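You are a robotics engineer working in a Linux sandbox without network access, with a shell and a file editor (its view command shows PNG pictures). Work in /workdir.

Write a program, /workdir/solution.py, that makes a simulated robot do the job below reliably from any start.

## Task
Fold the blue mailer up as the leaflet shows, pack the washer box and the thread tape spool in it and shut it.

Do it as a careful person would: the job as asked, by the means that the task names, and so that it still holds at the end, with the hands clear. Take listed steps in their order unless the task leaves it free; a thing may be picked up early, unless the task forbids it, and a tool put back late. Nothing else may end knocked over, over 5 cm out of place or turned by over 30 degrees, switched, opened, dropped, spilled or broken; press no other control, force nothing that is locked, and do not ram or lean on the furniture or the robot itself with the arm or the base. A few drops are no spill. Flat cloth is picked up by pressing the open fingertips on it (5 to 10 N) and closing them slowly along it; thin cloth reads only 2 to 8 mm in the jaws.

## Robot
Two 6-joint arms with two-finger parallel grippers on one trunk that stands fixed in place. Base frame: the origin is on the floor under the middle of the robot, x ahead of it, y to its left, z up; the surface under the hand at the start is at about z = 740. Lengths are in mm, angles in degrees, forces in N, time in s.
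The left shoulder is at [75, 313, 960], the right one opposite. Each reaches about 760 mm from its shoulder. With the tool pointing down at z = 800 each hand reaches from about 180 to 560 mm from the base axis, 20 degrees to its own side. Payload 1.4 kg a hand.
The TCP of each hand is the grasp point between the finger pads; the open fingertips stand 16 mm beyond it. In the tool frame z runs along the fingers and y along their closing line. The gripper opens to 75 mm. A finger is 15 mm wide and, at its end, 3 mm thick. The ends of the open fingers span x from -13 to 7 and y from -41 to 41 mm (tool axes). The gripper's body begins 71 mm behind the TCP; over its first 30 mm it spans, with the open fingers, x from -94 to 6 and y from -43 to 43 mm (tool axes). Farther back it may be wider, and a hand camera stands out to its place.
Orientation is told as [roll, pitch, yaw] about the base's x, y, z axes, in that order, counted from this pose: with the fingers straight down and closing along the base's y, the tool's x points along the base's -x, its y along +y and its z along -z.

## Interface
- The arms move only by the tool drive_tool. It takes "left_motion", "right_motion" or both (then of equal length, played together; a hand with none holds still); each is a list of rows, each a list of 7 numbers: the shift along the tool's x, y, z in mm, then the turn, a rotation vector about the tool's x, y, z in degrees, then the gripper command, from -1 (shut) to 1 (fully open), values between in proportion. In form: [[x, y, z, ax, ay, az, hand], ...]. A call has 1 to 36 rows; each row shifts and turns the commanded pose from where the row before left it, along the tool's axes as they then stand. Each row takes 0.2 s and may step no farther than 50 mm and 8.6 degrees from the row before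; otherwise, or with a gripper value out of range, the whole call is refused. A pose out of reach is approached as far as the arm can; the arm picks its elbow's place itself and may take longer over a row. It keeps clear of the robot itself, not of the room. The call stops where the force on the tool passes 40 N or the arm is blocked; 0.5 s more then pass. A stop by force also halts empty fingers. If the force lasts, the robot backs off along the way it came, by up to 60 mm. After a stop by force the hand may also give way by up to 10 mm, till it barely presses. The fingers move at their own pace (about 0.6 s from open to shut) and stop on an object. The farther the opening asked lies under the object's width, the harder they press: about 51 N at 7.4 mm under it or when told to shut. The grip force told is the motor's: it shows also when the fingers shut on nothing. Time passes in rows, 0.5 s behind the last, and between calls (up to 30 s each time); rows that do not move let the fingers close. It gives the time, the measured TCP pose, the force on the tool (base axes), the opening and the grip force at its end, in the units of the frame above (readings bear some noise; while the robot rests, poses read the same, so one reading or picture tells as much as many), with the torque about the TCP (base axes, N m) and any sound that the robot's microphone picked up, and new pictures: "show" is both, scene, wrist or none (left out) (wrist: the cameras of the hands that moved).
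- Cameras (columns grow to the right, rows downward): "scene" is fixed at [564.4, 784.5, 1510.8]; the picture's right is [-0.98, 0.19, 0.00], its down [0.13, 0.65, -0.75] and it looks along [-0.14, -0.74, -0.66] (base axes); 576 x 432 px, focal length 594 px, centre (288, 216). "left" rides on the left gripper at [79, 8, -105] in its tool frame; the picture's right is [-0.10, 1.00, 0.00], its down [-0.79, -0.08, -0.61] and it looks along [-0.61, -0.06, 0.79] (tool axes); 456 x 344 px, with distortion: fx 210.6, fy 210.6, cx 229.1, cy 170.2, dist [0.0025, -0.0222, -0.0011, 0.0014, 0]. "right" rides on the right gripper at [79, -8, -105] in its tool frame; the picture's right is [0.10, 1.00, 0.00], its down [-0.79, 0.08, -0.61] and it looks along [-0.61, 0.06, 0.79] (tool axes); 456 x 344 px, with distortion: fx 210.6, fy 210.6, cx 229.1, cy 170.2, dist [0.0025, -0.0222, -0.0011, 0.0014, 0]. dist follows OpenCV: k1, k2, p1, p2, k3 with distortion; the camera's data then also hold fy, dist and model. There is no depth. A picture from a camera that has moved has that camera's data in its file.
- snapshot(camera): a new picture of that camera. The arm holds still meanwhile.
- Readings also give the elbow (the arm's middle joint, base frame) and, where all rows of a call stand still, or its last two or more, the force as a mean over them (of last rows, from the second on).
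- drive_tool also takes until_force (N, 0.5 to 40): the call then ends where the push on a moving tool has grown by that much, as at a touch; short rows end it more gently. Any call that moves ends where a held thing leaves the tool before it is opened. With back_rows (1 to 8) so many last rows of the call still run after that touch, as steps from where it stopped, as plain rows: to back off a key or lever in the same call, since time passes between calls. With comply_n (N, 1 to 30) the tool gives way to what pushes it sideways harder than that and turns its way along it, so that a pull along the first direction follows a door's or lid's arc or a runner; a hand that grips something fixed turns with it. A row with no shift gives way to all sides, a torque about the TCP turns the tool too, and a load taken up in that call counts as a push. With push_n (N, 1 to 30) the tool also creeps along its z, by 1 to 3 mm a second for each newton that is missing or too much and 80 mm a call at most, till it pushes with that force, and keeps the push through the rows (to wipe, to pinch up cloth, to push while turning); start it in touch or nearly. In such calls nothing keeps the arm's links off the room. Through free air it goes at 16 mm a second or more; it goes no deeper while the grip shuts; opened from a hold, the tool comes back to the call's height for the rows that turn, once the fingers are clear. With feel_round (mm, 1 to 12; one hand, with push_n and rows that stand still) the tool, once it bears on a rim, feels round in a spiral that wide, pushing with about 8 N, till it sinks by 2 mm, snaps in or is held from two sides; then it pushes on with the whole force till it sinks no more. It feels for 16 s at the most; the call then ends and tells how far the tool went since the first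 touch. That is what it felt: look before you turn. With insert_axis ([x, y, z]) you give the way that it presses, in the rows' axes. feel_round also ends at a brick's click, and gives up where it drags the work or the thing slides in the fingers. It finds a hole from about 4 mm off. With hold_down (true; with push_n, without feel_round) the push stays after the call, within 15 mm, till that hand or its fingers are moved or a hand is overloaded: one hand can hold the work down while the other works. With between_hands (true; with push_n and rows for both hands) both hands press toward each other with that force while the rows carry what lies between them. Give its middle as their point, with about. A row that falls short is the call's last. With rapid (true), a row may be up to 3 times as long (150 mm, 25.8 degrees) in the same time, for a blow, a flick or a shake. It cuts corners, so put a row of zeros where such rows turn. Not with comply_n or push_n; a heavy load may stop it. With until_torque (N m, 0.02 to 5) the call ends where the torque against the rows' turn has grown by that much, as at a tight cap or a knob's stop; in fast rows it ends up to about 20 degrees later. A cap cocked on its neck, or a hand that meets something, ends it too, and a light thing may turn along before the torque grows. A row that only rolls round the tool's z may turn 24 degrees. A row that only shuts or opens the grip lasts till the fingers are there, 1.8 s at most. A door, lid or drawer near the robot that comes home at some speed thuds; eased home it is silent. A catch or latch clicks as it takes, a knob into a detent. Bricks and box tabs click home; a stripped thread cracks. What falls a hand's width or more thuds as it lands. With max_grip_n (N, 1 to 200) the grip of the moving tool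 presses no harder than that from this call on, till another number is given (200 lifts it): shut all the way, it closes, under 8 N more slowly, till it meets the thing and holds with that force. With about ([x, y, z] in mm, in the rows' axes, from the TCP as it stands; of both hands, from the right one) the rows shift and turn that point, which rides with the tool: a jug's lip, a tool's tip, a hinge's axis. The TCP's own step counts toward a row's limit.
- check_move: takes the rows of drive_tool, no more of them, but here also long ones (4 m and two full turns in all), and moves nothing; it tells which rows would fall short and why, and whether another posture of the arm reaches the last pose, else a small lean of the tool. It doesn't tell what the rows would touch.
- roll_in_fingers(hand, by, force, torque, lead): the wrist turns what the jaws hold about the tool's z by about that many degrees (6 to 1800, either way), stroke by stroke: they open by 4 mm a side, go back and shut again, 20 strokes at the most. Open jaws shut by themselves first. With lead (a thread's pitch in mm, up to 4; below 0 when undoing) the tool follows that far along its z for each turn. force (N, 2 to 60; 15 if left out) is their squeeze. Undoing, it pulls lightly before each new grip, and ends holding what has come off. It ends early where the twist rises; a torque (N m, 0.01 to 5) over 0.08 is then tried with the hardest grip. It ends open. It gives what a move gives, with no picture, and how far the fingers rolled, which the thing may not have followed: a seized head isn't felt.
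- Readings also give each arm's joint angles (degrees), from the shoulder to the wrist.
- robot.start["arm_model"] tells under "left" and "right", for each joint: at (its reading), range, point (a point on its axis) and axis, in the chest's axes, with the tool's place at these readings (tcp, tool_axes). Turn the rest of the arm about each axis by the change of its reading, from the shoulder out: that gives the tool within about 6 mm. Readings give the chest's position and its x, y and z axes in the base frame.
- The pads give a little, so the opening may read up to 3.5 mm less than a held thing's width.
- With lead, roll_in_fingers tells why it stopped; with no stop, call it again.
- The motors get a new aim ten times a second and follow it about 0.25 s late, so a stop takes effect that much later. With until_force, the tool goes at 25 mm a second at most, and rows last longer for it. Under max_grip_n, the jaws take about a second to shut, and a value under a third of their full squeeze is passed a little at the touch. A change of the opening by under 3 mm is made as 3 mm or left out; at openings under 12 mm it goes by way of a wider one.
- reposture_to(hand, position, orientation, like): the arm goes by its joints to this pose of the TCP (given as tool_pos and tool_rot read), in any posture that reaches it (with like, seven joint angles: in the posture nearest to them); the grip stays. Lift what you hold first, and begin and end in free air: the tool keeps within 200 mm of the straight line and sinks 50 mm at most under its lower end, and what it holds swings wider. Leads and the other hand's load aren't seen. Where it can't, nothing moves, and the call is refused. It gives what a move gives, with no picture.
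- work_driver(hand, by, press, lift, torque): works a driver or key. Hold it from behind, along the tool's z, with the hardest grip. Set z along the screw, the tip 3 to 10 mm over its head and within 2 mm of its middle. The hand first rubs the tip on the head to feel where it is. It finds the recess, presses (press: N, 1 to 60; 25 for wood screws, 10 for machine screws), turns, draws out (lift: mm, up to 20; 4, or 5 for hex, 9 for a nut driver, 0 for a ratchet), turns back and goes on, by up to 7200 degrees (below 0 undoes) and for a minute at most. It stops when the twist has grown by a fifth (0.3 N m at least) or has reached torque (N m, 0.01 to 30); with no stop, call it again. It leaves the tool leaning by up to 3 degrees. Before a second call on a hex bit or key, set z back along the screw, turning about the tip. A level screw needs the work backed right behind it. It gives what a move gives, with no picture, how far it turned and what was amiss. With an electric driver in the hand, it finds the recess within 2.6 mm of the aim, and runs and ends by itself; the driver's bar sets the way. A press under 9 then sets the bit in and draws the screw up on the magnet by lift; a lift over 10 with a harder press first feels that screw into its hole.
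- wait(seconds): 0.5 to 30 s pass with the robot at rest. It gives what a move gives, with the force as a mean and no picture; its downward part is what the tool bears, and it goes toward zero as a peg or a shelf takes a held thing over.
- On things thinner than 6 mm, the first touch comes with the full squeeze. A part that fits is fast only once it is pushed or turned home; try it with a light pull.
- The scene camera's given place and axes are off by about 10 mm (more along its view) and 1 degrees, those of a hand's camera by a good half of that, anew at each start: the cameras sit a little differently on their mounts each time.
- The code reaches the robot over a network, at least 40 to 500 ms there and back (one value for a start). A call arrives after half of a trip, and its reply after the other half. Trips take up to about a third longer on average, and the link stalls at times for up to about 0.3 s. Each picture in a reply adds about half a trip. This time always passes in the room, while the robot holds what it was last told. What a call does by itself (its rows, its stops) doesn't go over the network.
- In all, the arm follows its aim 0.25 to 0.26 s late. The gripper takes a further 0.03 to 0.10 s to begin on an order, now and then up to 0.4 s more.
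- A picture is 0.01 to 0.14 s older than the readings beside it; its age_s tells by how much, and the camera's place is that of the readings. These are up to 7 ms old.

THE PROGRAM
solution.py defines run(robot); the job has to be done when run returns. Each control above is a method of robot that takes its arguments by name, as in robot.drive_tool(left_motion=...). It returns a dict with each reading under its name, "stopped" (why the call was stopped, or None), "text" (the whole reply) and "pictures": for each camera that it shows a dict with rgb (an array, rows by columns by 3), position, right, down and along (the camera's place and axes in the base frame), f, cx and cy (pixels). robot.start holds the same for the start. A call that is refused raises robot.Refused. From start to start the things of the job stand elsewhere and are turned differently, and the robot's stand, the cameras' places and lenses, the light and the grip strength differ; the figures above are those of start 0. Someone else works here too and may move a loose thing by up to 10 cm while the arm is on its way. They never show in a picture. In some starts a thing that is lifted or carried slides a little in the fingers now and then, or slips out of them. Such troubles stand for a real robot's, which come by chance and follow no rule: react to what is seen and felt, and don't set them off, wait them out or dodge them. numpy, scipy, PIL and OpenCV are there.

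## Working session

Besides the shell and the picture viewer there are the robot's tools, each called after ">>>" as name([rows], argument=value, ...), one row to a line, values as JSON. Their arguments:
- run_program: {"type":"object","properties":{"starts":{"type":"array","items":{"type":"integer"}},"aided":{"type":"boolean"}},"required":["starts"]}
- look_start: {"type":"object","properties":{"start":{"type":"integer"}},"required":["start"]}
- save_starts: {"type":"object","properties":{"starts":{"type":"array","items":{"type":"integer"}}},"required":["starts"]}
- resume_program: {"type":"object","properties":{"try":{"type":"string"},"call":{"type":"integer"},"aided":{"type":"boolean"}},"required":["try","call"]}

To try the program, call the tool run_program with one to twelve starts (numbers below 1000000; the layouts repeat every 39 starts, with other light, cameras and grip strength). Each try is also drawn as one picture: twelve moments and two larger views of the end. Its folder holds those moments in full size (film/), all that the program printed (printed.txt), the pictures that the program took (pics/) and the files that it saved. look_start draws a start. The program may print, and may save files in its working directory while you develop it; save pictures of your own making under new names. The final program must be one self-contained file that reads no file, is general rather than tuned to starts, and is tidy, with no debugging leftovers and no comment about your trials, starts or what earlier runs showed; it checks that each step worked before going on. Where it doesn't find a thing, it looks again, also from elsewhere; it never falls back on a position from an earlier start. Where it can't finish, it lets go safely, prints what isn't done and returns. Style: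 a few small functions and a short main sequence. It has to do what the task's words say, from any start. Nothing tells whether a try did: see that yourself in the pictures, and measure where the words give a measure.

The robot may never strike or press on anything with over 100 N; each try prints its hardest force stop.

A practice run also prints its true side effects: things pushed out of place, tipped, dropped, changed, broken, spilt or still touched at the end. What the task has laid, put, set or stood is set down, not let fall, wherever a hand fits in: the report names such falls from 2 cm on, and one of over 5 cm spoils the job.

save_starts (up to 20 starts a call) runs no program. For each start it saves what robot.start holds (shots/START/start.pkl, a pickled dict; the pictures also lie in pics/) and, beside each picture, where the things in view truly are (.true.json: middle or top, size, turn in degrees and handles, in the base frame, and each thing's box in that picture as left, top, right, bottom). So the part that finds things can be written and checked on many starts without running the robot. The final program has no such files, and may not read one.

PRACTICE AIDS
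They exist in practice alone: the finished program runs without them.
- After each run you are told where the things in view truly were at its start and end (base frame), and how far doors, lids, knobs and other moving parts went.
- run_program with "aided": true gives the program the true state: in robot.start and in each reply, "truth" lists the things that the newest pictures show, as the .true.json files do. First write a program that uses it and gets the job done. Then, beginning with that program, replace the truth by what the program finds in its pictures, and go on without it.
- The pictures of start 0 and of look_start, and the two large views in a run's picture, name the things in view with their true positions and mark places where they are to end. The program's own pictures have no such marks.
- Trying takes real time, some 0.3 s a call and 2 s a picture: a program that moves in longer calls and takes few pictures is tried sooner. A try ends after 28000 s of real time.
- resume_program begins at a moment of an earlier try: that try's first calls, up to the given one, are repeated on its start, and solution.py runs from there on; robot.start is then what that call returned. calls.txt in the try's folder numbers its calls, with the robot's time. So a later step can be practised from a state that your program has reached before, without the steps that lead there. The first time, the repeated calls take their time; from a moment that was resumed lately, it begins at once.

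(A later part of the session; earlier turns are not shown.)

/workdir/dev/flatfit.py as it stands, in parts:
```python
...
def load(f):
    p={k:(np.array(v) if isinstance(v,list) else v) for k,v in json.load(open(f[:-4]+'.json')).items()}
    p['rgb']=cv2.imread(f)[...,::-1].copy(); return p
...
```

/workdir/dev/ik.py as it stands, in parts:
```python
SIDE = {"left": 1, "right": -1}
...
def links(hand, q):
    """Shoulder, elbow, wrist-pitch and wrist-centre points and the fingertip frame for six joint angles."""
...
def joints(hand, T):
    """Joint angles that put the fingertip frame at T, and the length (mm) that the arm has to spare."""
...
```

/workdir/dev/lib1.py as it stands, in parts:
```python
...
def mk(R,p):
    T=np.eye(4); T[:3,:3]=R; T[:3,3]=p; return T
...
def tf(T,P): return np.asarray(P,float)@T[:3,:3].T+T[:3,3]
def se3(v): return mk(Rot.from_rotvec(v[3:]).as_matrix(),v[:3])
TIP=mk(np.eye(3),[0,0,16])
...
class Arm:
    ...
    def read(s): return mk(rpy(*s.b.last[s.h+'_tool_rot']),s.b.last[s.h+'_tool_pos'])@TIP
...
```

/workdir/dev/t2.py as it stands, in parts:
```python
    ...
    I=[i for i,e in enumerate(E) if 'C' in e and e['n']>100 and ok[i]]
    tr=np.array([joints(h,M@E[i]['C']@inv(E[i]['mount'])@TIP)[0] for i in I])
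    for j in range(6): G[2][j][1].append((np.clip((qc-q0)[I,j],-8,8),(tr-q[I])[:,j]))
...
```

View /workdir/runs/012_start1/film.png

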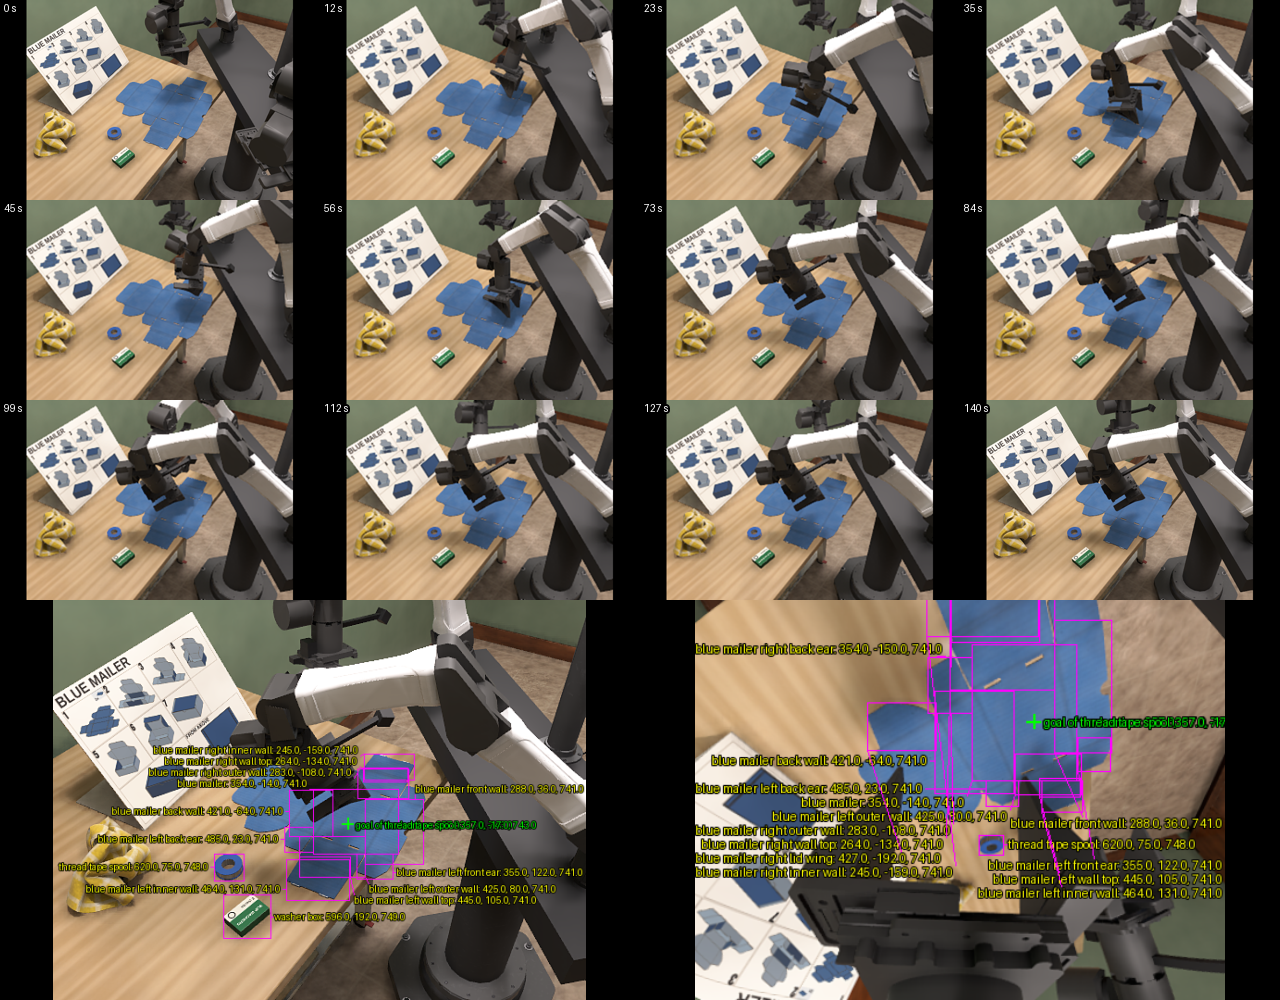

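```bash
cd /workdir/dev; cat > t3.py <<'EOF'
exec(open('model.py').read());exec(open('lib1.py').read());exec(open('ik.py').read())
log=pickle.load(open('../runs/012_start1/log.pkl','rb'))
print(log[0]['last'].keys()); print(log[0]['last']['text'])
for i,e in enumerate(log):
    t=[l for l in e['last']['text'].split('\n') if not l.startswith(('left_','right_','chest','time_s'))]
    h=e['h']; D=e['cmd']@inv(e['read'])
    print(i,h[0],np.degrees(Rot.from_matrix(D[:3,:3]).as_rotvec()),e['cmd'][:3,3]-e['read'][:3,3],' | '.join(t)[:330] if i%3==0 else '')
EOF
python3 t3.py | cut -c1-420 | head -75
```

```text
dict_keys(['stopped', 'text', 'time_s', 'left_tool_pos', 'left_tool_rot', 'left_contact_force', 'left_ft_torque', 'left_opening', 'left_grasp_force', 'left_joint angles', 'left_elbow', 'left hand out of reach, approached as far as the arm can', 'right_tool_pos', 'right_tool_rot', 'right_contact_force', 'right_ft_torque', 'right_opening', 'right_grasp_force', 'right_joint angles', 'right_elbow', "left joints allow a t
time_s: 9.2
left_tool_pos: [313.0, -25.5, 846.8]
left_tool_rot: [19.5, -11.0, -40.1]
left_contact_force: [1.4, -0.5, -0.3]
left_ft_torque: [-0.01, 0.09, -0.03]
left_opening: 75.0
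left_grasp_force: 0.1
left_joint angles: [58.9, 41.3, 0.0, 79.9, 55.0, 112.0, 19.9]
left_elbow: [160.0, 134.0, 1158.2]
left hand out of reach, approached as far as the arm can: row 4 (row 4: the arm would meet the other arm; short by 4.0 mm and 2.0 degrees)
right_tool_pos: [284.9, -274.4, 956.8]
right_tool_rot: [-0.2, 0.4, 53.0]
right_contact_force: [3.2, 1.9, 1.8]
right_ft_torque: [-0.04, -0.02, -0.04]
right_opening: 75.0
right_grasp_force: 0.0
right_joint angles: [13.9, -2.5, 0.0, 112.4, 70.3, 90.4, -39.1]
right_elbow: [68.0, -298.1, 1223.9]
left joints allow a turn about the tool's z of: [0.0, -100.0]
chest position: [-0.1, -0.1, 960.0]
chest axes: [[1.0, 0.0, 0.0], [0.0, 1.0, 0.0], [0.0, 0.0, 1.0]]
0 l [ 2.5 -7.6 -0.2] [-10.5 -13.2   1.6] left hand out of reach, approached as far as the arm can: row 4 (row 4: the arm would meet the other arm; short by 4.0 mm and 2.0 degrees) | left joints allow a turn about the tool's z of: [0.0, -100.0]
1 l [ 2.6 -7.5 -0.4] [ -8.4 -11.1   3.8] 
2 l [ 2.5 -7.4 -0.4] [-10.  -11.7   3.2] 
3 l [ 1.8 -7.2  0.3] [-11.3 -13.3   4.5] left joints allow a turn about the tool's z of: [180.0, -60.0]
4 l [ 2.2 -7.1  0.1] [-12.2 -14.    3.2] 
5 l [ 2.2 -7.1 -0.1] [-14.7 -15.    1. ] 
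6 l [ 2.1 -7.7 -0.7] [-11.3 -14.5  10.8] left joints allow a turn about the tool's z of: [100.0, -140.0]
7 l [ 2.6 -6.3 -0.4] [-13.3 -13.7   7. ] 
8 l [ 2.6 -6.5 -0.4] [-12.6 -14.3  10.7] 
9 l [ 3.3 -7.4 -0.8] [-10.8 -13.5  -0.2] left joints allow a turn about the tool's z of: [0.0, -150.0]
10 l [ 3.4 -7.3 -0.6] [-24.4  -9.2  -3.3] 
11 l [ 3.4 -7.3 -0.6] [-25.6 -20.   -4.6] 
12 l [ 3.2 -6.4 -0.5] [-25.3 -21.6  -5.9] left joints allow a turn about the tool's z of: [80.0, -160.0]
13 l [ 2.3 -7.  -0.4] [-28.4 -24.2  -0.2] 
14 l [ 2.1 -7.2 -0.6] [-25.3 -23.3   1.1] 
15 l [ 3.8 -5.9  0.4] [-23.1 -15.7   1.5] left joints allow a turn about the tool's z of: [130.0, -110.0]
16 l [ 3.4 -6.3 -0.2] [-23.2 -19.1   0.2] 
17 l [ 3.2 -6.2 -0.2] [-22.4 -19.7  -0.7] 
18 l [ 2.2 -7.7  0.4] [-17.3 -21.1  14.1] left joints allow a turn about the tool's z of: [180.0, -60.0]
19 l [ 2.6 -6.5 -0. ] [-20.1 -18.7   8.4] 
20 l [ 2.7 -6.2  0.1] [-17.4 -24.    7.9] 
21 l [ 2.6 -7.7 -0.7] [-23.5 -24.9  -5.2] left joints allow a turn about the tool's z of: [150.0, -90.0]
22 l [ 2.3 -7.2 -0.4] [-21.9 -24.8  -4.7] 
23 l [ 2.5 -6.8 -0.4] [-18.7 -26.6  -6.6] 
24 l [ 3.3 -6.4 -0.5] [-13.3 -19.8   5.5] left joints allow a turn about the tool's z of: [50.0, 0.0]
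25 l [ 2.3 -7.9 -0.5] [-10.8 -22.7  15.1] 
26 l [ 3.4 -6.3 -0.4] [-13.4 -19.2   3.3] 
27 l [ 3.  -7.4 -0.2] [-14.2 -22.6   4.7] left joints allow a turn about the tool's z of: [120.0, -120.0]
28 l [ 3.6 -6.6 -0. ] [-14.3 -22.2  -3.5] 
29 l [ 3.4 -6.5 -0. ] [-14.5 -22.2  -5.2] 
30 l [ 2.9 -6.7 -0.5] [-12.1 -22.8  10.7] left joints allow a turn about the tool's z of: [30.0, -210.0]
31 l [ 2.8 -6.6 -0.4] [-16.9 -21.3  14.1] 
32 l [ 2.6 -6.9 -0.5] [-12.3 -24.2  14.5] 
33 l [ 2.4 -7.2  0.4] [-17.  -25.2   7.5] left joints allow a turn about the tool's z of: [160.0, -80.0]
34 l [ 2.2 -7.5  0. ] [-17.3 -28.3   6.8] 
35 l [ 2.4 -7.5 -0.3] [-18.  -24.4   4.2] 
36 r [ -1.2 -14.4  49.3] [ -11.6  111.5 -100.3] right hand out of reach, approached as far as the arm can: row 1 (row 1: the arm would meet the other arm; short by 13.0 mm and 6.0 degrees) | right joints allow a turn about the tool's z of: [130.0, 0.0]
37 r [ -1.2 -14.4  49.3] [-29.5 108.3 -98.3] 
38 r [ -1.9 -14.   48.7] [-20.4 113.4 -99. ] 
39 r [  2.2 -15.7  48.6] [  85.1   55.8 -107.4] right joints allow a turn about the tool's z of: [60.0, -190.0]
40 r [  2.1 -15.5  49. ] [  99.8   51.6 -108.7] 
41 r [  2.9 -15.9  49.1] [  97.2   63.9 -104.4] 
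42 r [  3.  -15.6  49.4] [109.4  75.4 -97.8] right joints allow a turn about the tool's z of: [70.0, -180.0]
43 r [  2.3 -15.3  49.2] [ 110.1   58.9 -108.3] 
44 r [  2.9 -16.   49.2] [ 108.9   53.2 -105.9] 
45 r [  2.3 -15.1  49.8] [ 15.9 131.3 -81.8] right joints allow a turn about the tool's z of: [170.0, -70.0]
46 r [  3.1 -15.5  49.5] [ 32.3 125.7 -81. ] 
47 r [  2.3 -15.1  49.3] [ 28.  132.3 -83.1] 
48 r [ -3.4 -18.1  36.7] [ 15.3 137.2 -85.8] right hand out of reach, approached as far as the arm can: row 8 (row 8: joint 4 at its end (1 is at the shoulder); short by 4.0 mm and 7.0 degrees) | right joints allow a turn about the tool's z of: [120.0, -120.0]
49 r [ -2.7 -18.5  36.8] [ 19.1 136.1 -84.1] 
50 r [ -2.9 -18.5  36.1] [ 30.6 145.1 -85.5] 
51 r [ -2.9 -17.5  37.3] [ 45.6  87.4 -98. ] right joints allow a turn about the tool's z of: [10.0, -230.0]
52 r [ -2.7 -18.1  37.5] [ 61.6  88.1 -96.3] 
```

```bash
cd /workdir/dev; python3 - <<'EOF'
s=open('t2.py').read()
s=s.replace("G=[[(","""seg=[]
for e in log:
    if not seg or any('out of reach' in k for k in e['last']): seg.append([])
    seg[-1].append(e)
print([len(s) for s in seg])
for S in seg:
    Rm=Rot.from_matrix([e['read'][:3,:3]@e['cmd'][:3,:3].T for e in S]).mean().as_matrix(); t=np.mean([e['read'][:3,3]-Rm@e['cmd'][:3,3] for e in S],0)
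    for e in S: e['cmd']=mk(Rm,t)@e['cmd']; e['len']=len(S)
log=[e for e in log if e['len']>5]
G=[[(""")
s=s.replace("    tr=np.array([joints(h,M","    if not I: continue\n    tr=np.array([joints(h,M")
open('t2.py','w').write(s)
EOF
python3 t2.py
```

```text
[10, 1, 9, 16, 1, 11, 24]
left 35
1 kp 65; 2 kp -43; 3 kp 114; 4 kp -85; 5 kp 5; 6 kp 10; 
tip err mean [-1.   6.9 -2.6] sd [3.4 2.6 4.2]
right 35
1 kp 55; 2 kp 20; 3 kp 131; 4 kp -3; 5 kp 3; 6 kp 7; 
tip err mean [ 0.4 -3.2 -0.5] sd [1.  1.3 1.4]
```

View /workdir/tmp/a.png

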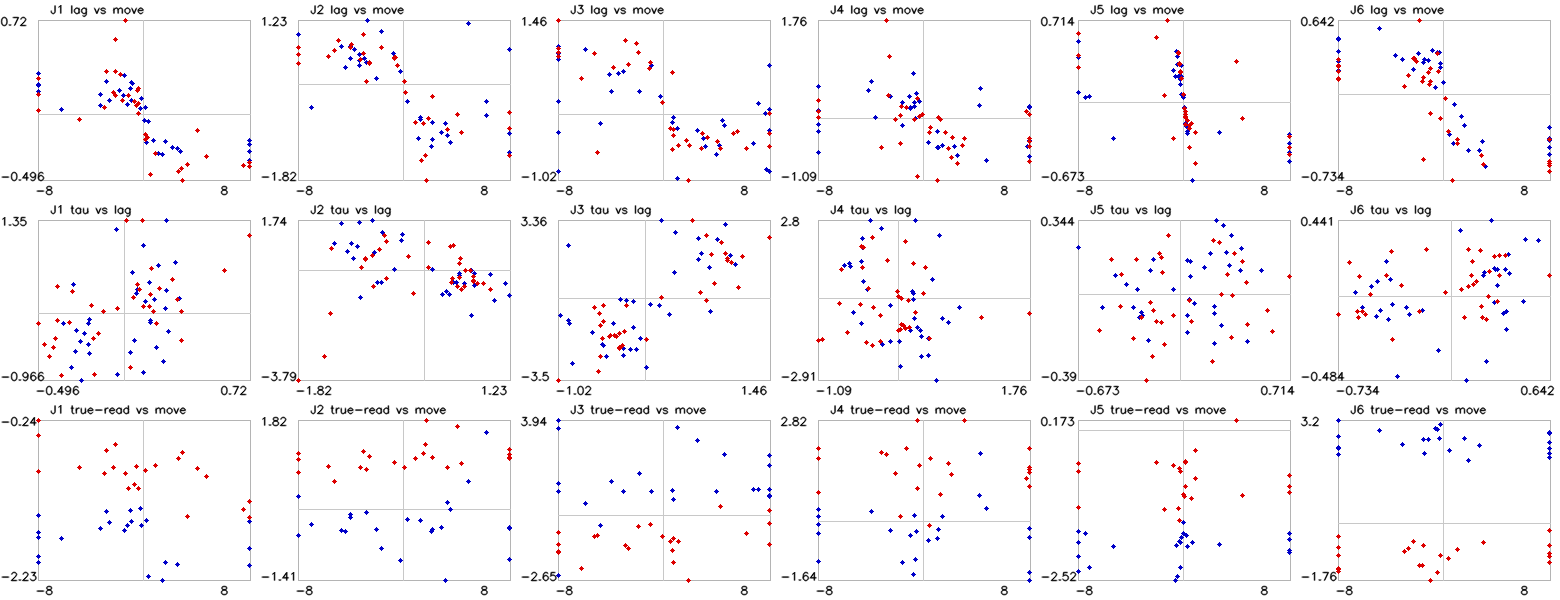

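```bash
cd /workdir
for r in 008_start0 009_start0 011_start0; do echo == $r; cut -c1-150 runs/$r/printed.txt | head -60; done; sed -n '/^def run/,$p' runs/008_start0/solution.py; python3 -c "
import json
for t in json.load(open('shots/0/pics/000_scene.true.json')) if False else []: print(t)
"; ls shots/0 shots/0/pics
```

```text
== 008_start0
#1  r p [ 17.6   0.8 106.5] e [-2.4  0.8  6.5] F [0.4 0.1 4.1] o 75.0 
calib right [-0.6  3.3  5.   0.2 -0.  -0.5] 113 0.16
look right 167 0.08 tip [ 18.6   1.1 109.4] was [ 17.6   0.8 106.5]
#3  r p [19.4 -4.  16.7] e [-0.6  1.   4.7] F [3.  0.4 3.8] o 0.0 
#4  r p [16.9 -4.7  6.4] e [-3.1  0.3 21.4] F [ 7.5  0.8 11.2] o 0.0 
#5  l p [ -41.5 -199.   192.6] e [-1.5  1.   2.6] F [-0.9  2.7  4.5] o 75.0 
#6  l p [ -38.7 -146.2  111. ] e [  1.3 -16.2  41. ] F [0.8 0.7 2.8] o 75.0 
calib left [-2.6 -1.9 12.   0.3  0.   0.3] 63 0.09
look left 178 0.15 tip [ -44.9 -149.7   98.7] was [ -38.7 -146.2  111. ]
#8  l p [ -44.1 -151.4   95.8] e [ -4.1 -21.4 117.8] F [ 0.6 -0.5  0.5] o 0.0 
#9  l p [ -44.4 -127.6   85.9] e [ -4.4 -27.6 107.9] F [-1.6 -4.1  0.5] o 0.0 
#10 top 0 l p [ -44.5 -118.1  102.8] e [ -4.5 -22.1 105.3] F [-2.1  0.1 -4. ] o 0.0 
        ([364.0, 17.0, 741.0], -137.0, 0)
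#11 top 15 l p [ -44.7 -117.3  113.5] e [ -4.7 -21.7 105. ] F [-1.1 -0.4 -3.4] o 0.0 
        ([364.0, 17.0, 741.0], -137.0, 0)
#12 top 30 l p [ -45.6 -112.5  122.8] e [ -5.6 -20.1 103.8] F [-0.5  0.3 -2.9] o 0.0 
        ([364.0, 18.0, 741.0], -137.0, 0)
#13 top 45 l p [ -45.2 -104.1  133.5] e [ -5.2 -17.6 105.1] F [-2.6 -3.7 -4. ] o 0.0 
        ([364.0, 18.0, 741.0], -137.0, 0)
#14 back l p [ -44.9 -114.2   99.2] e [ -4.9 -20.7 112.4] F [0.9 0.4 2.9] o 0.0 
        ([364.0, 18.0, 741.0], -137.0, 0)
#15 top 70 l p [-45.4 -87.1 144.8] e [ -5.4 -15.  105.2] F [-0.8 -3.1 -2.2] o 0.0 
        ([364.0, 18.0, 741.0], -137.0, 0)
#16 back l p [ -44.4 -114.5  110.2] e [ -4.4 -18.5 112.7] F [ 1.2 -0.   2.5] o 0.0 
        ([365.0, 18.0, 741.0], -137.0, 0)
#17 top 90 l p [-45.9 -73.6 146.1] e [ -5.9 -15.6 102.6] F [-1.2 -3.4 -1.9] o 0.0 
        ([365.0, 18.0, 741.0], -137.0, 0)
#18 back l p [ -45.3 -112.3  124.1] e [ -5.3 -17.5 112. ] F [1.1 1.1 0.8] o 0.0 
        ([365.0, 18.0, 741.0], -137.0, 0)
#19 top 110 l p [-45.6 -62.8 141.1] e [ -5.6 -19.4  98.7] F [-1.  -4.9 -0.8] o 0.0 
        ([365.0, 18.0, 741.0], -137.0, 0)
#20 back l p [ -45.5 -109.5  128.4] e [ -5.5 -17.1 109.4] F [0.9 2.8 0.7] o 0.0 
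        ([365.0, 18.0, 741.0], -137.0, 0)
#21 top 130 l p [-45.2 -51.2 133.7] e [ -5.2 -21.1  97.4] F [-0.8 -4.2 -0.2] o 0.0 
        ([365.0, 18.0, 741.0], -137.0, 0)
#22 back l p [ -44.9 -104.5  134.2] e [ -4.9 -15.7 108.8] F [2.5 3.2 1.1] o 0.0 
        ([365.0, 18.0, 741.0], -137.0, 0)
#23 top 150 l p [-45.2 -41.3 122.2] e [ -5.2 -21.7  96.3] F [-1.2 -3.5  1.2] o 0.0 
        ([365.0, 18.0, 741.0], -137.0, 0)
#24 back l p [-45.3 -90.8 144.2] e [ -5.3 -12.4 108.3] F [0.9 4.7 0.5] o 0.0 
        ([365.0, 18.0, 741.0], -137.0, 0)
        ([365.0, 19.0, 741.0], -137.0, 0)
== 009_start0
#1  r p [ 17.8   1.4 106.4] e [-2.2  1.4  6.4] F [ 2.3 -0.3  3.1] o 75.0 
calib right [-0.7  3.3  5.   0.2  0.  -0.5] 112 0.14
look right 168 0.08 tip [ 18.9   1.3 109.3] was [ 17.8   1.4 106.4]
#3  r p [ 9.6 -3.7 16.7] e [-0.4  1.3  4.7] F [0.  0.3 3.1] o 0.0 
#4  r p [ 7.2 -4.7  6.1] e [-2.8  0.3 24.1] F [ 5.9  1.9 13.9] o 0.0 
#5  l p [ -61.8 -179.6  193.5] e [-1.8  0.4  3.5] F [-1.6 -0.3  3.6] o 75.0 
#6  l p [ -60.1 -121.7   75.7] e [-0.1  3.3  5.7] F [1.  0.9 2.6] o 75.0 
calib left [-2.4 -1.8 12.   0.3 -0.1  0.3] 52 0.12
look left 205 0.18 tip [ -64.7 -125.7   65.3] was [ -60.1 -121.7   75.7]
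#8  l p [ -59.9 -123.3  -19.8] e [ 0.1 -1.3  2.2] F [-0.9 -1.   3.4] o 0.0 
#9  l p [ -60.  -109.6  -21.7] e [ 0.  -6.6  0.3] F [-0.2 -4.2  3.4] o 0.0 
#10 top 0 l p [ -58.9 -110.1  -11.8] e [  1.1 -12.1  -9.3] F [-1.4  1.  -6.5] o 0.0 
       front=6 ([365.0, 18.0, 741.0], -137.0, 0)
#11 top 15 l p [ -58.4 -112.    -1.9] e [  1.6 -14.5 -11. ] F [-1.4  2.8 -6.4] o 0.0 
       front=6 ([365.0, 18.0, 741.0], -137.0, 0)
#12 top 30 l p [ -60.3 -102.5   14. ] e [-0.3 -8.4 -6. ] F [-1.1 -0.6 -3.5] o 0.0 
        ([365.0, 18.0, 741.0], -137.0, 0)
== 011_start0
#1  r p [ 19.   -0.5 104.7] e [-1.  -0.5  4.7] F [ 2.8 -0.8  2.9] o 75.0 
calib right [-0.2  3.   5.   0.  -0.2 -0.4] 114 0.15
look right 168 0.09 tip [ 20.6  -0.4 107.8] was [ 19.   -0.5 104.7]
#3  r p [ 19.3 -14.8  16.4] e [-0.7  0.2  4.4] F [-0.4  1.3  3.8] o 0.0 
#4  r p [  2.1 -17.6   6.8] e [-17.9  -2.6  30.8] F [ 6.5  2.  15.1] o 0.0 
#5  l p [ -61.7 -169.8  193.3] e [-1.7  0.2  3.3] F [-0.8  2.9  4. ] o 75.0 
#6  l p [ -59.8 -101.1   91.3] e [0.2 4.2 5.9] F [1.5 0.7 2.4] o 75.0 
calib left [-1.2 -1.9  7.3  0.1 -0.   0.4] 52 0.12
look left 199 0.12 tip [ -46.3 -100.6   76.5] was [ -59.8 -101.1   91.3]
#8  l p [ -58.1 -103.4   -5.7] e [ 1.9 -3.1  0.9] F [ 1.4 -2.1  3.6] o 50.0 
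#9  l p [-59.3 -83.9  -7.3] e [ 0.7 -6.6 -0.7] F [-0.6 -4.3  2.4] o 50.0 
#10 top 0 l p [-58.2 -83.4   1. ] e [  1.8 -17.1 -13.9] F [-2.1  0.2 -5.9] o 50.2 
       front=7 ([372.0, 30.0, 741.0], -137.0, 0)
#11 top 15 l p [-57.2 -86.4   7.8] e [  2.8 -20.7 -15.5] F [-0.8 -0.2 -5.6] o 50.0 
       front=7 ([372.0, 30.0, 741.0], -137.0, 0)
#12 top 30 l p [-56.6 -88.   11.9] e [  3.4 -25.  -19.3] F [-1.3 -2.2 -5.6] o 50.2 
       front=8 ([373.0, 30.0, 741.0], -137.0, 0)
#13 top 45 l p [-60.6 -71.5  28.2] e [ -0.6 -13.2  -9.9] F [-1.5 -0.5 -3.5] o 50.0 
        ([373.0, 30.0, 741.0], -138.0, 0)
#14 back l p [-59.9 -70.3  12. ] e [0.1 2.2 7.4] F [ 1.7 -2.6 11. ] o 50.0 
        ([373.0, 30.0, 741.0], -138.0, 0)
#15 top 70 l p [-57.8 -51.4  42.6] e [ 2.2 -4.3 -3.7] F [-2.2 -0.8 -2.7] o 50.0 
        ([373.0, 30.0, 741.0], -138.0, 0)
#16 back l p [-59.7 -71.9  17.8] e [0.3 2.4 2.9] F [-0.3  1.1  3.2] o 50.0 
        ([373.0, 31.0, 741.0], -138.0, 0)
#17 top 90 l p [-60.1 -36.2  51.3] e [-0.1  0.1  2.4] F [-0.8 -2.5  0.4] o 50.0 
        ([374.0, 31.0, 741.0], -138.0, 0)
#18 back l p [-60.  -70.5  31.6] e [-0.   2.1  2.9] F [1.6 1.3 3.5] o 50.0 
        ([374.0, 31.0, 741.0], -138.0, 0)
#19 top 110 l p [-59.9 -27.7  49.7] e [ 0.1 -2.5  2.1] F [ 0.6 -5.6  1.6] o 50.0 
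        ([374.0, 31.0, 741.0], -138.0, 0)
#20 back l p [-59.9 -68.   39.3] e [0.1 2.  4.2] F [1.2 1.4 2.2] o 50.0 
        ([374.0, 31.0, 741.0], -138.0, 0)
#21 top 130 l p [-59.5 -19.1  44.5] e [ 0.5 -3.8  1.8] F [-0.9 -4.2  2.1] o 50.0 
        ([374.0, 31.0, 741.0], -138.0, 0)
#22 back l p [-59.2 -65.7  42.9] e [0.8 0.5 1.8] F [-0.2  1.1  1.3] o 50.0 
        ([374.0, 31.0, 741.0], -138.0, 0)
#23 top 150 l p [-58.3 -12.4  35.1] e [ 1.7 -4.8  0.5] F [-0.4 -3.6  1.7] o 50.0 
        ([374.0, 31.0, 741.0], -138.0, 0)
#24 back l p [-57.6 -57.5  47.5] e [ 2.4 -1.5 -3.1] F [-0.5  4.9 -1.6] o 50.0 
        ([374.0, 31.0, 741.0], -138.0, 0)
        ([374.0, 32.0, 741.0], -138.0, 0)
def run(robot):
    b=Bot(robot); L,R=b.L,b.R
    Rh=aim([-.45,-.3,-1],[1,0,0])
    R.go([20,0,100],Rh); R.look(True); R.go([20,-5,12],grip=-1); R.by([0,0,-27],step=6)
    Lv=aim([0,1.1,-1],[-1,0,0])
    L.go([-40,-200,190],aim([0,.3,-1],[-1,0,0])); L.go([-40,-130,70],Lv); L.look(True)
    L.go([-40,-130,-22],grip=-1); L.go([-40,-100,-22],step=10)
    def arc(th,r=42): return np.array([-40,-54-r*cd(th)-4*sd(th),1.5+r*sd(th)-4*cd(th)])
    cur=-20
    for top,back in ((0,0),(15,15),(30,30),(45,-15),(70,0),(90,20),(110,30),(130,40),(150,60)):
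        L.path([(arc(t),None) for t in np.linspace(cur,top,int((top-cur)/8)+2)],show='scene',tag='top %d'%top)
        if back<top:
            L.path([(arc(t),None) for t in np.linspace(top,back,int((top-back)/8)+2)],show='scene',tag='back')
        cur=back
    robot.wait(seconds=20); b.see()
shots/0:
pics
start.pkl

shots/0/pics:
000_left.json
000_left.png
000_left.true.json
000_right.json
000_right.png
000_right.true.json
000_scene.json
000_scene.png
000_scene.true.json
```

```bash
cd /workdir/dev; cat > t4.py <<'EOF'
exec(open('model.py').read());exec(open('lib1.py').read());exec(open('ik.py').read())
from scipy.optimize import least_squares
from plot import plots
log=pickle.load(open('../runs/012_start1/log.pkl','rb'))
def jac(h,q,pt):
    P,T=links(h,q); J=[]
    for j in range(6):
        P2,T2=links(h,q+np.eye(6)[j]*1e-3); J.append((pt(P2,T2)-pt(P,T))/np.radians(1e-3))
    return np.array(J).T
def grav(h,q):
    # rough gravity torques, Nm
    return sum(-9.81*m*jac(h,q,f)[2]/1000 for m,f in((1.2,lambda P,T:(P[0]+P[1])/2),(1.,lambda P,T:(P[1]+P[2])/2),(.7,lambda P,T:(P[2]+P[3])/2),(1.,lambda P,T:tf(T,[-35,0,-115]))))
G=[]
for h in SIDE:
    E=[e for e in log if e['h']==h and 'C' in e and e['n']>100 and e['r']<.4]
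    q=np.array([joints(h,e['read'])[0] for e in E]); meas=[e['C']@inv(e['mount'])@TIP for e in E]; g=np.array([grav(h,x) for x in q]); print(h,len(E)); 
    if len(E)<6: continue
    for mode in (0,1,2,3):
        def res(v,raw=False):
            M=se3([354+v[6],-14+v[7],740+v[8],0,0,np.radians(-127+v[9])]); out=[]
            for x,m,gg in zip(q,meas,g):
                dq=v[:6]+(mode>0)*v[10:16]*gg+(mode>1)*v[16:22]*np.tanh(gg/.05)
                D=inv(links(h,x+dq)[1]@se3(v[22:28]*[1,1,1,.0175,.0175,.0175]*(mode>2)))@M@m; out.append(np.r_[D[:3,3],np.degrees(Rot.from_matrix(D[:3,:3]).as_rotvec())])
            out=np.array(out)
            return out if raw else np.r_[(out*[1,1,1,3,3,3]).ravel(),v[:6]/2,v[6:10]/[1,1,1,.5],v[10:16]/[1,1,1,2,2,2],v[16:22],v[22:]/[2,2,2,.5,.5,.5]]
        r=least_squares(res,np.zeros(28),loss='soft_l1'); o=res(r.x,True); np.set_printoptions(precision=2)
        print(mode,'rms',o.std(0),'\n  off',r.x[:6],'M',r.x[6:10],'\n  flex',r.x[10:16],'back',r.x[16:22],'tool',r.x[22:])
    print(g.min(0),g.max(0))
EOF
python3 t4.py
```

```text
left 24
0 rms [1.55 1.37 1.54 0.34 0.43 0.22] 
  off [-1.74 -0.43  1.46 -0.28 -2.23  3.46] M [ 0.28 -0.99  1.02  1.04] 
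  flex [0. 0. 0. 0. 0. 0.] back [0. 0. 0. 0. 0. 0.] tool [0. 0. 0. 0. 0. 0.]
1 rms [1.17 1.21 1.41 0.25 0.36 0.22] 
  off [-1.68 -0.76 -2.04 -0.46 -2.11  3.3 ] M [ 0.23 -0.8   0.03  0.78] 
  flex [-0.    0.03  0.73  0.18 -0.12 -0.09] back [0. 0. 0. 0. 0. 0.] tool [0. 0. 0. 0. 0. 0.]
2 rms [1.13 1.18 1.43 0.27 0.34 0.22] 
  off [-1.68 -0.62 -1.76 -0.46 -2.14  3.27] M [ 0.19 -0.71 -0.04  0.75] 
  flex [-0.    0.03  0.75  0.4   0.83 -0.03] back [-0.   -0.15 -0.35 -0.08 -0.21 -0.02] tool [0. 0. 0. 0. 0. 0.]
3 rms [1.09 1.05 1.24 0.26 0.35 0.21] 
  off [-1.8  -0.88 -1.87 -0.53 -2.2   3.06] M [ 0.18 -0.7   0.06  0.76] 
  flex [-0.    0.04  0.85  0.56 -0.6  -0.01] back [-0.   -0.21 -0.36 -0.2   0.02  0.04] tool [-1.77 -0.85  0.36 -0.19 -0.06 -0.07]
[ 0.    8.32  4.48 -0.52 -0.22 -0.04] [ 0.   13.1   5.62  0.35  0.35  0.03]
right 24
0 rms [0.83 1.05 1.51 0.33 0.27 0.21] 
  off [-0.77  0.17  0.1   0.97 -0.87 -0.44] M [-2.6  -0.85 -0.   -0.36] 
  flex [0. 0. 0. 0. 0. 0.] back [0. 0. 0. 0. 0. 0.] tool [0. 0. 0. 0. 0. 0.]
1 rms [0.74 1.04 1.47 0.28 0.3  0.2 ] 
  off [-0.83  0.42  0.5   1.12 -0.89 -0.54] M [-2.07 -0.81  0.18 -0.32] 
  flex [ 0.   -0.01 -0.12  0.54  0.11  1.21] back [0. 0. 0. 0. 0. 0.] tool [0. 0. 0. 0. 0. 0.]
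2 rms [0.74 1.05 1.47 0.26 0.29 0.18] 
  off [-0.83  0.36  0.39  1.19 -0.9  -0.5 ] M [-2.07 -0.83  0.24 -0.31] 
  flex [-0.   -0.02 -0.13  0.71 -0.1  -0.  ] back [-0.    0.09  0.1  -0.05  0.06  0.36] tool [0. 0. 0. 0. 0. 0.]
3 rms [0.8  1.03 1.49 0.19 0.22 0.18] 
  off [-0.82  0.6   0.48  1.33 -0.75 -0.5 ] M [-2.41 -0.92  0.23 -0.27] 
  flex [-0.   -0.03 -0.17  0.43 -0.44  0.02] back [0.   0.14 0.12 0.06 0.03 0.5 ] tool [ 0.07  0.59 -0.47 -0.21 -0.3  -0.06]
[-0.    3.75  4.8  -0.48 -0.17 -0.04] [ 0.   11.08  5.7   0.44  0.42  0.02]
```

```bash
cd /workdir/dev; cat > t5.py <<'EOF'
import pickle,json,numpy as np
np.set_printoptions(precision=0,suppress=True,linewidth=220)
for k in range(39):
    s=pickle.load(open(f'../shots/{k}/start.pkl','rb')); T={}
    for c in('scene','left','right'):
        j=json.load(open(f'../shots/{k}/pics/000_{c}.true.json'))
        for t in (j if isinstance(j,list) else j['things']): T[t['name']]=t
    f=lambda n:'%s %s'%(np.array(T[n].get('centre',T[n].get('top'))),T[n].get('yaw')) if n in T else '-'
    print(k,s['chest position'][2],'M',f('blue mailer'),'W',f('washer box'),'S',f('thread tape spool'),'L',np.array(s['left_tool_pos']),'R',np.array(s['right_tool_pos']))
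print([T[n] for n in T if n in('blue mailer','blue mailer lid','washer box')], list(T))
EOF
python3 t5.py
```

```text
0 960.1 M [364.  16. 741.] -137.0 W [567. 229. 749.] -178.0 S [633.  96. 748.] 35.0 L [ 235.  492. 1024.] R [269. -50. 974.]
1 960.0 M [354. -14. 741.] -127.0 W [596. 192. 749.] 37.0 S [620.  75. 748.] 23.0 L [ 246.  481. 1017.] R [326. -72. 952.]
2 960.0 M [339. -33. 741.] -106.0 W [510. 216. 749.] -42.0 S [591. 116. 748.] 61.0 L [ 245.  484. 1009.] R [ 318. -102.  953.]
3 960.1 M [ 441. -101.  741.] -108.0 W [575. 253. 749.] -99.0 S [660. 172. 748.] 64.0 L [317. 538. 952.] R [322. -91. 952.]
4 960.3 M [ 519. -269.  741.] 121.0 W [595. 117. 749.] 22.0 S [679. -20. 748.] 55.0 L [296. 410. 952.] R [ 301. -254.  979.]
5 960.1 M [301. -83. 741.] -118.0 W [473. 161. 749.] -131.0 S [521.  74. 748.] 30.0 L [266. 463. 982.] R [ 350. -182.  952.]
6 959.9 M [ 299. -219.  741.] -46.0 W [492. 168. 749.] 30.0 S [506.  47. 748.] 63.0 L [294. 412. 999.] R [ 328. -218.  953.]
7 960.1 M [ 354. -116.  741.] -115.0 W [561. 156. 749.] 29.0 S [671. 116. 748.] 45.0 L [ 268.  453. 1013.] R [ 348. -184.  952.]
8 960.0 M [ 454. -163.  741.] 119.0 W [559.  99. 749.] -47.0 S [618.  -4. 748.] 59.0 L [ 285.  429. 1011.] R [ 312. -241. 1002.]
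9 960.0 M [386.  10. 741.] -135.0 W [566. 293. 749.] -117.0 S [629. 184. 748.] 45.0 L [274. 575. 953.] R [319. -85. 952.]
10 960.1 M [355.  -5. 741.] -106.0 W [520. 244. 749.] 136.0 S [595. 122. 748.] 8.0 L [235. 492. 986.] R [ 270.  -44. 1000.]
11 960.2 M [ 315. -202.  741.] -135.0 W [522.  64. 749.] 63.0 S [559. -28. 748.] 45.0 L [378. 442. 951.] R [ 291. -265.  951.]
12 960.2 M [ 251. -128.  741.] -139.0 W [430. 102. 749.] -136.0 S [528. 100. 748.] 54.0 L [350. 494. 953.] R [ 328. -218.  993.]
13 959.8 M [ 313. -136.  741.] -72.0 W [462. 164. 749.] -13.0 S [561.  83. 748.] 40.0 L [275. 449. 952.] R [ 360. -160.  954.]
14 960.0 M [ 286. -195.  741.] -156.0 W [489. 172. 749.] 140.0 S [529.  52. 748.] 54.0 L [364. 468. 952.] R [ 362. -251.  952.]
15 960.0 M [ 342. -252.  741.] -101.0 W [477.  71. 749.] 105.0 S [543.   7. 748.] 38.0 L [302. 390. 950.] R [ 317. -311. 1002.]
16 960.0 M [ 313. -158.  741.] -143.0 W [473. 117. 749.] -73.0 S [598.  27. 748.] 34.0 L [287. 428. 951.] R [ 294. -157. 1019.]
17 960.1 M [330. -77. 741.] -124.0 W [499. 156. 749.] -113.0 S [537.  76. 748.] 18.0 L [327. 522. 953.] R [256. -91. 998.]
18 959.8 M [421. -96. 741.] -135.0 W [581. 189. 749.] 152.0 S [665.  78. 748.] 45.0 L [266. 463. 951.] R [ 307. -126. 1008.]
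19 959.9 M [ 378. -156.  741.] -104.0 W [542.  63. 749.] 133.0 S [667.  50. 748.] 38.0 L [285. 430. 998.] R [ 317. -232.  952.]
20 960.0 M [359. -55. 741.] -130.0 W [575. 137. 749.] -140.0 S [627.  17. 748.] 41.0 L [359. 163. 952.] R [ 262. -462. 1002.]
21 960.0 M [360. -64. 741.] -157.0 W [484. 232. 749.] 34.0 S [549. 150. 748.] 56.0 L [250. 481. 990.] R [322. -88. 953.]
22 960.1 M [ 244. -131.  741.] -135.0 W [404. 137. 749.] 151.0 S [488.  42. 748.] 45.0 L [ 258.   89. 1015.] R [ 376. -273.  952.]
23 959.8 M [378.  15. 741.] -136.0 W [581. 196. 749.] -99.0 S [658.  96. 748.] 23.0 L [322. 231. 951.] R [322. -88. 953.]
24 959.9 M [295. -96. 741.] -130.0 W [470. 124. 749.] 88.0 S [530.  -3. 748.] 36.0 L [ 278.  444. 1006.] R [ 280. -182. 1016.]
25 960.1 M [386. -27. 741.] -100.0 W [524. 259. 749.] 74.0 S [589. 122. 748.] 12.0 L [240. 488. 982.] R [ 258.  -94. 1018.]
26 960.0 M [530.  16. 741.] 140.0 W [545. 233. 749.] 72.0 S [647. 142. 748.] 33.0 L [293. 562. 950.] R [ 262.  -71. 1005.]
27 960.0 M [294. -46. 741.] -122.0 W [424. 176. 749.] 146.0 S [514.  58. 748.] 58.0 L [307. 127. 993.] R [ 316. -110.  977.]
28 959.9 M [ 277. -183.  741.] -124.0 W [420.  78. 749.] 25.0 S [492.  35. 748.] 24.0 L [373. 452. 951.] R [ 291. -266.  951.]
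29 960.3 M [ 482. -197.  741.] -167.0 W [586.  65. 749.] 23.0 S [645. -26. 748.] 52.0 L [292. 419. 950.] R [ 324. -226.  952.]
30 959.9 M [416.  -2. 741.] -166.0 W [624. 252. 749.] -45.0 S [690. 181. 748.] 46.0 L [372. 254. 952.] R [324. -86. 953.]
31 960.0 M [ 354. -127.  741.] -173.0 W [492.  89. 749.] 22.0 S [602. -34. 748.] 54.0 L [355. 479. 952.] R [ 343. -248.  990.]
32 960.0 M [ 312. -102.  741.] -172.0 W [504. 159. 749.] -178.0 S [612.  76. 748.] 40.0 L [334. 514. 953.] R [ 303. -138.  996.]
33 959.9 M [437.  83. 741.] -90.0 W [489. 586. 749.] 142.0 S [429. 409. 748.] 73.0 L [ 158.  541. 1014.] R [ 315. -346.  950.]
34 960.1 M [ 306. -292.  741.] -122.0 W [435.  47. 749.] 131.0 S [553.  10. 748.] 69.0 L [309. 370. 950.] R [ 291. -325.  951.]
35 960.0 M [ 297. -203.  741.] -148.0 W [425. 130. 749.] 151.0 S [554.  86. 748.] 65.0 L [294. 420. 952.] R [ 322. -228.  952.]
36 960.1 M [421. -81. 741.] -70.0 W [493. 200. 749.] 89.0 S [637. 143. 748.] 47.0 L [353. 176. 953.] R [ 306. -130.  984.]
37 960.0 M [ 244. -131.  741.] -135.0 W [383.  83. 749.] 145.0 S [488.  42. 748.] 45.0 L [ 287.  427. 1009.] R [ 277. -186. 1008.]
38 960.1 M [ 322. -199.  741.] -130.0 W [488. 138. 749.] 106.0 S [595.  34. 748.] 11.0 L [290. 416. 969.] R [ 277. -185. 1027.]
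[{'name': 'blue mailer', 'centre': [322.0, -199.0, 741.0], 'size': [176.0, 108.0, 3.0], 'yaw': -130.0, 'tilt': 0, 'foot_top_z': [740.0, 743.0], 'box': [156, 25, 266, 138]}, {'name': 'washer box', 'centre': [488.0, 138.0, 749.0], 'size': [65.0, 45.0, 18.0], 'yaw': 106.0, 'tilt': 0, 'foot_top_z': [740.0, 758.0], 'box': [333, 160, 367, 183]}] ['blue mailer', 'washer box', 'blue mailer inside', 'thread tape spool', 'blue mailer front wall', 'blue mailer right front ear', 'blue mailer right outer wall', 'blue mailer back wall', 'blue mailer left front ear', 'blue mailer right wall top', 'blue mailer left outer wall', 'blue mailer right back ear', 'blue mailer right inner wall', 'blue mailer left wall top', 'blue mailer left back ear', 'blue mailer left inner wall']
```

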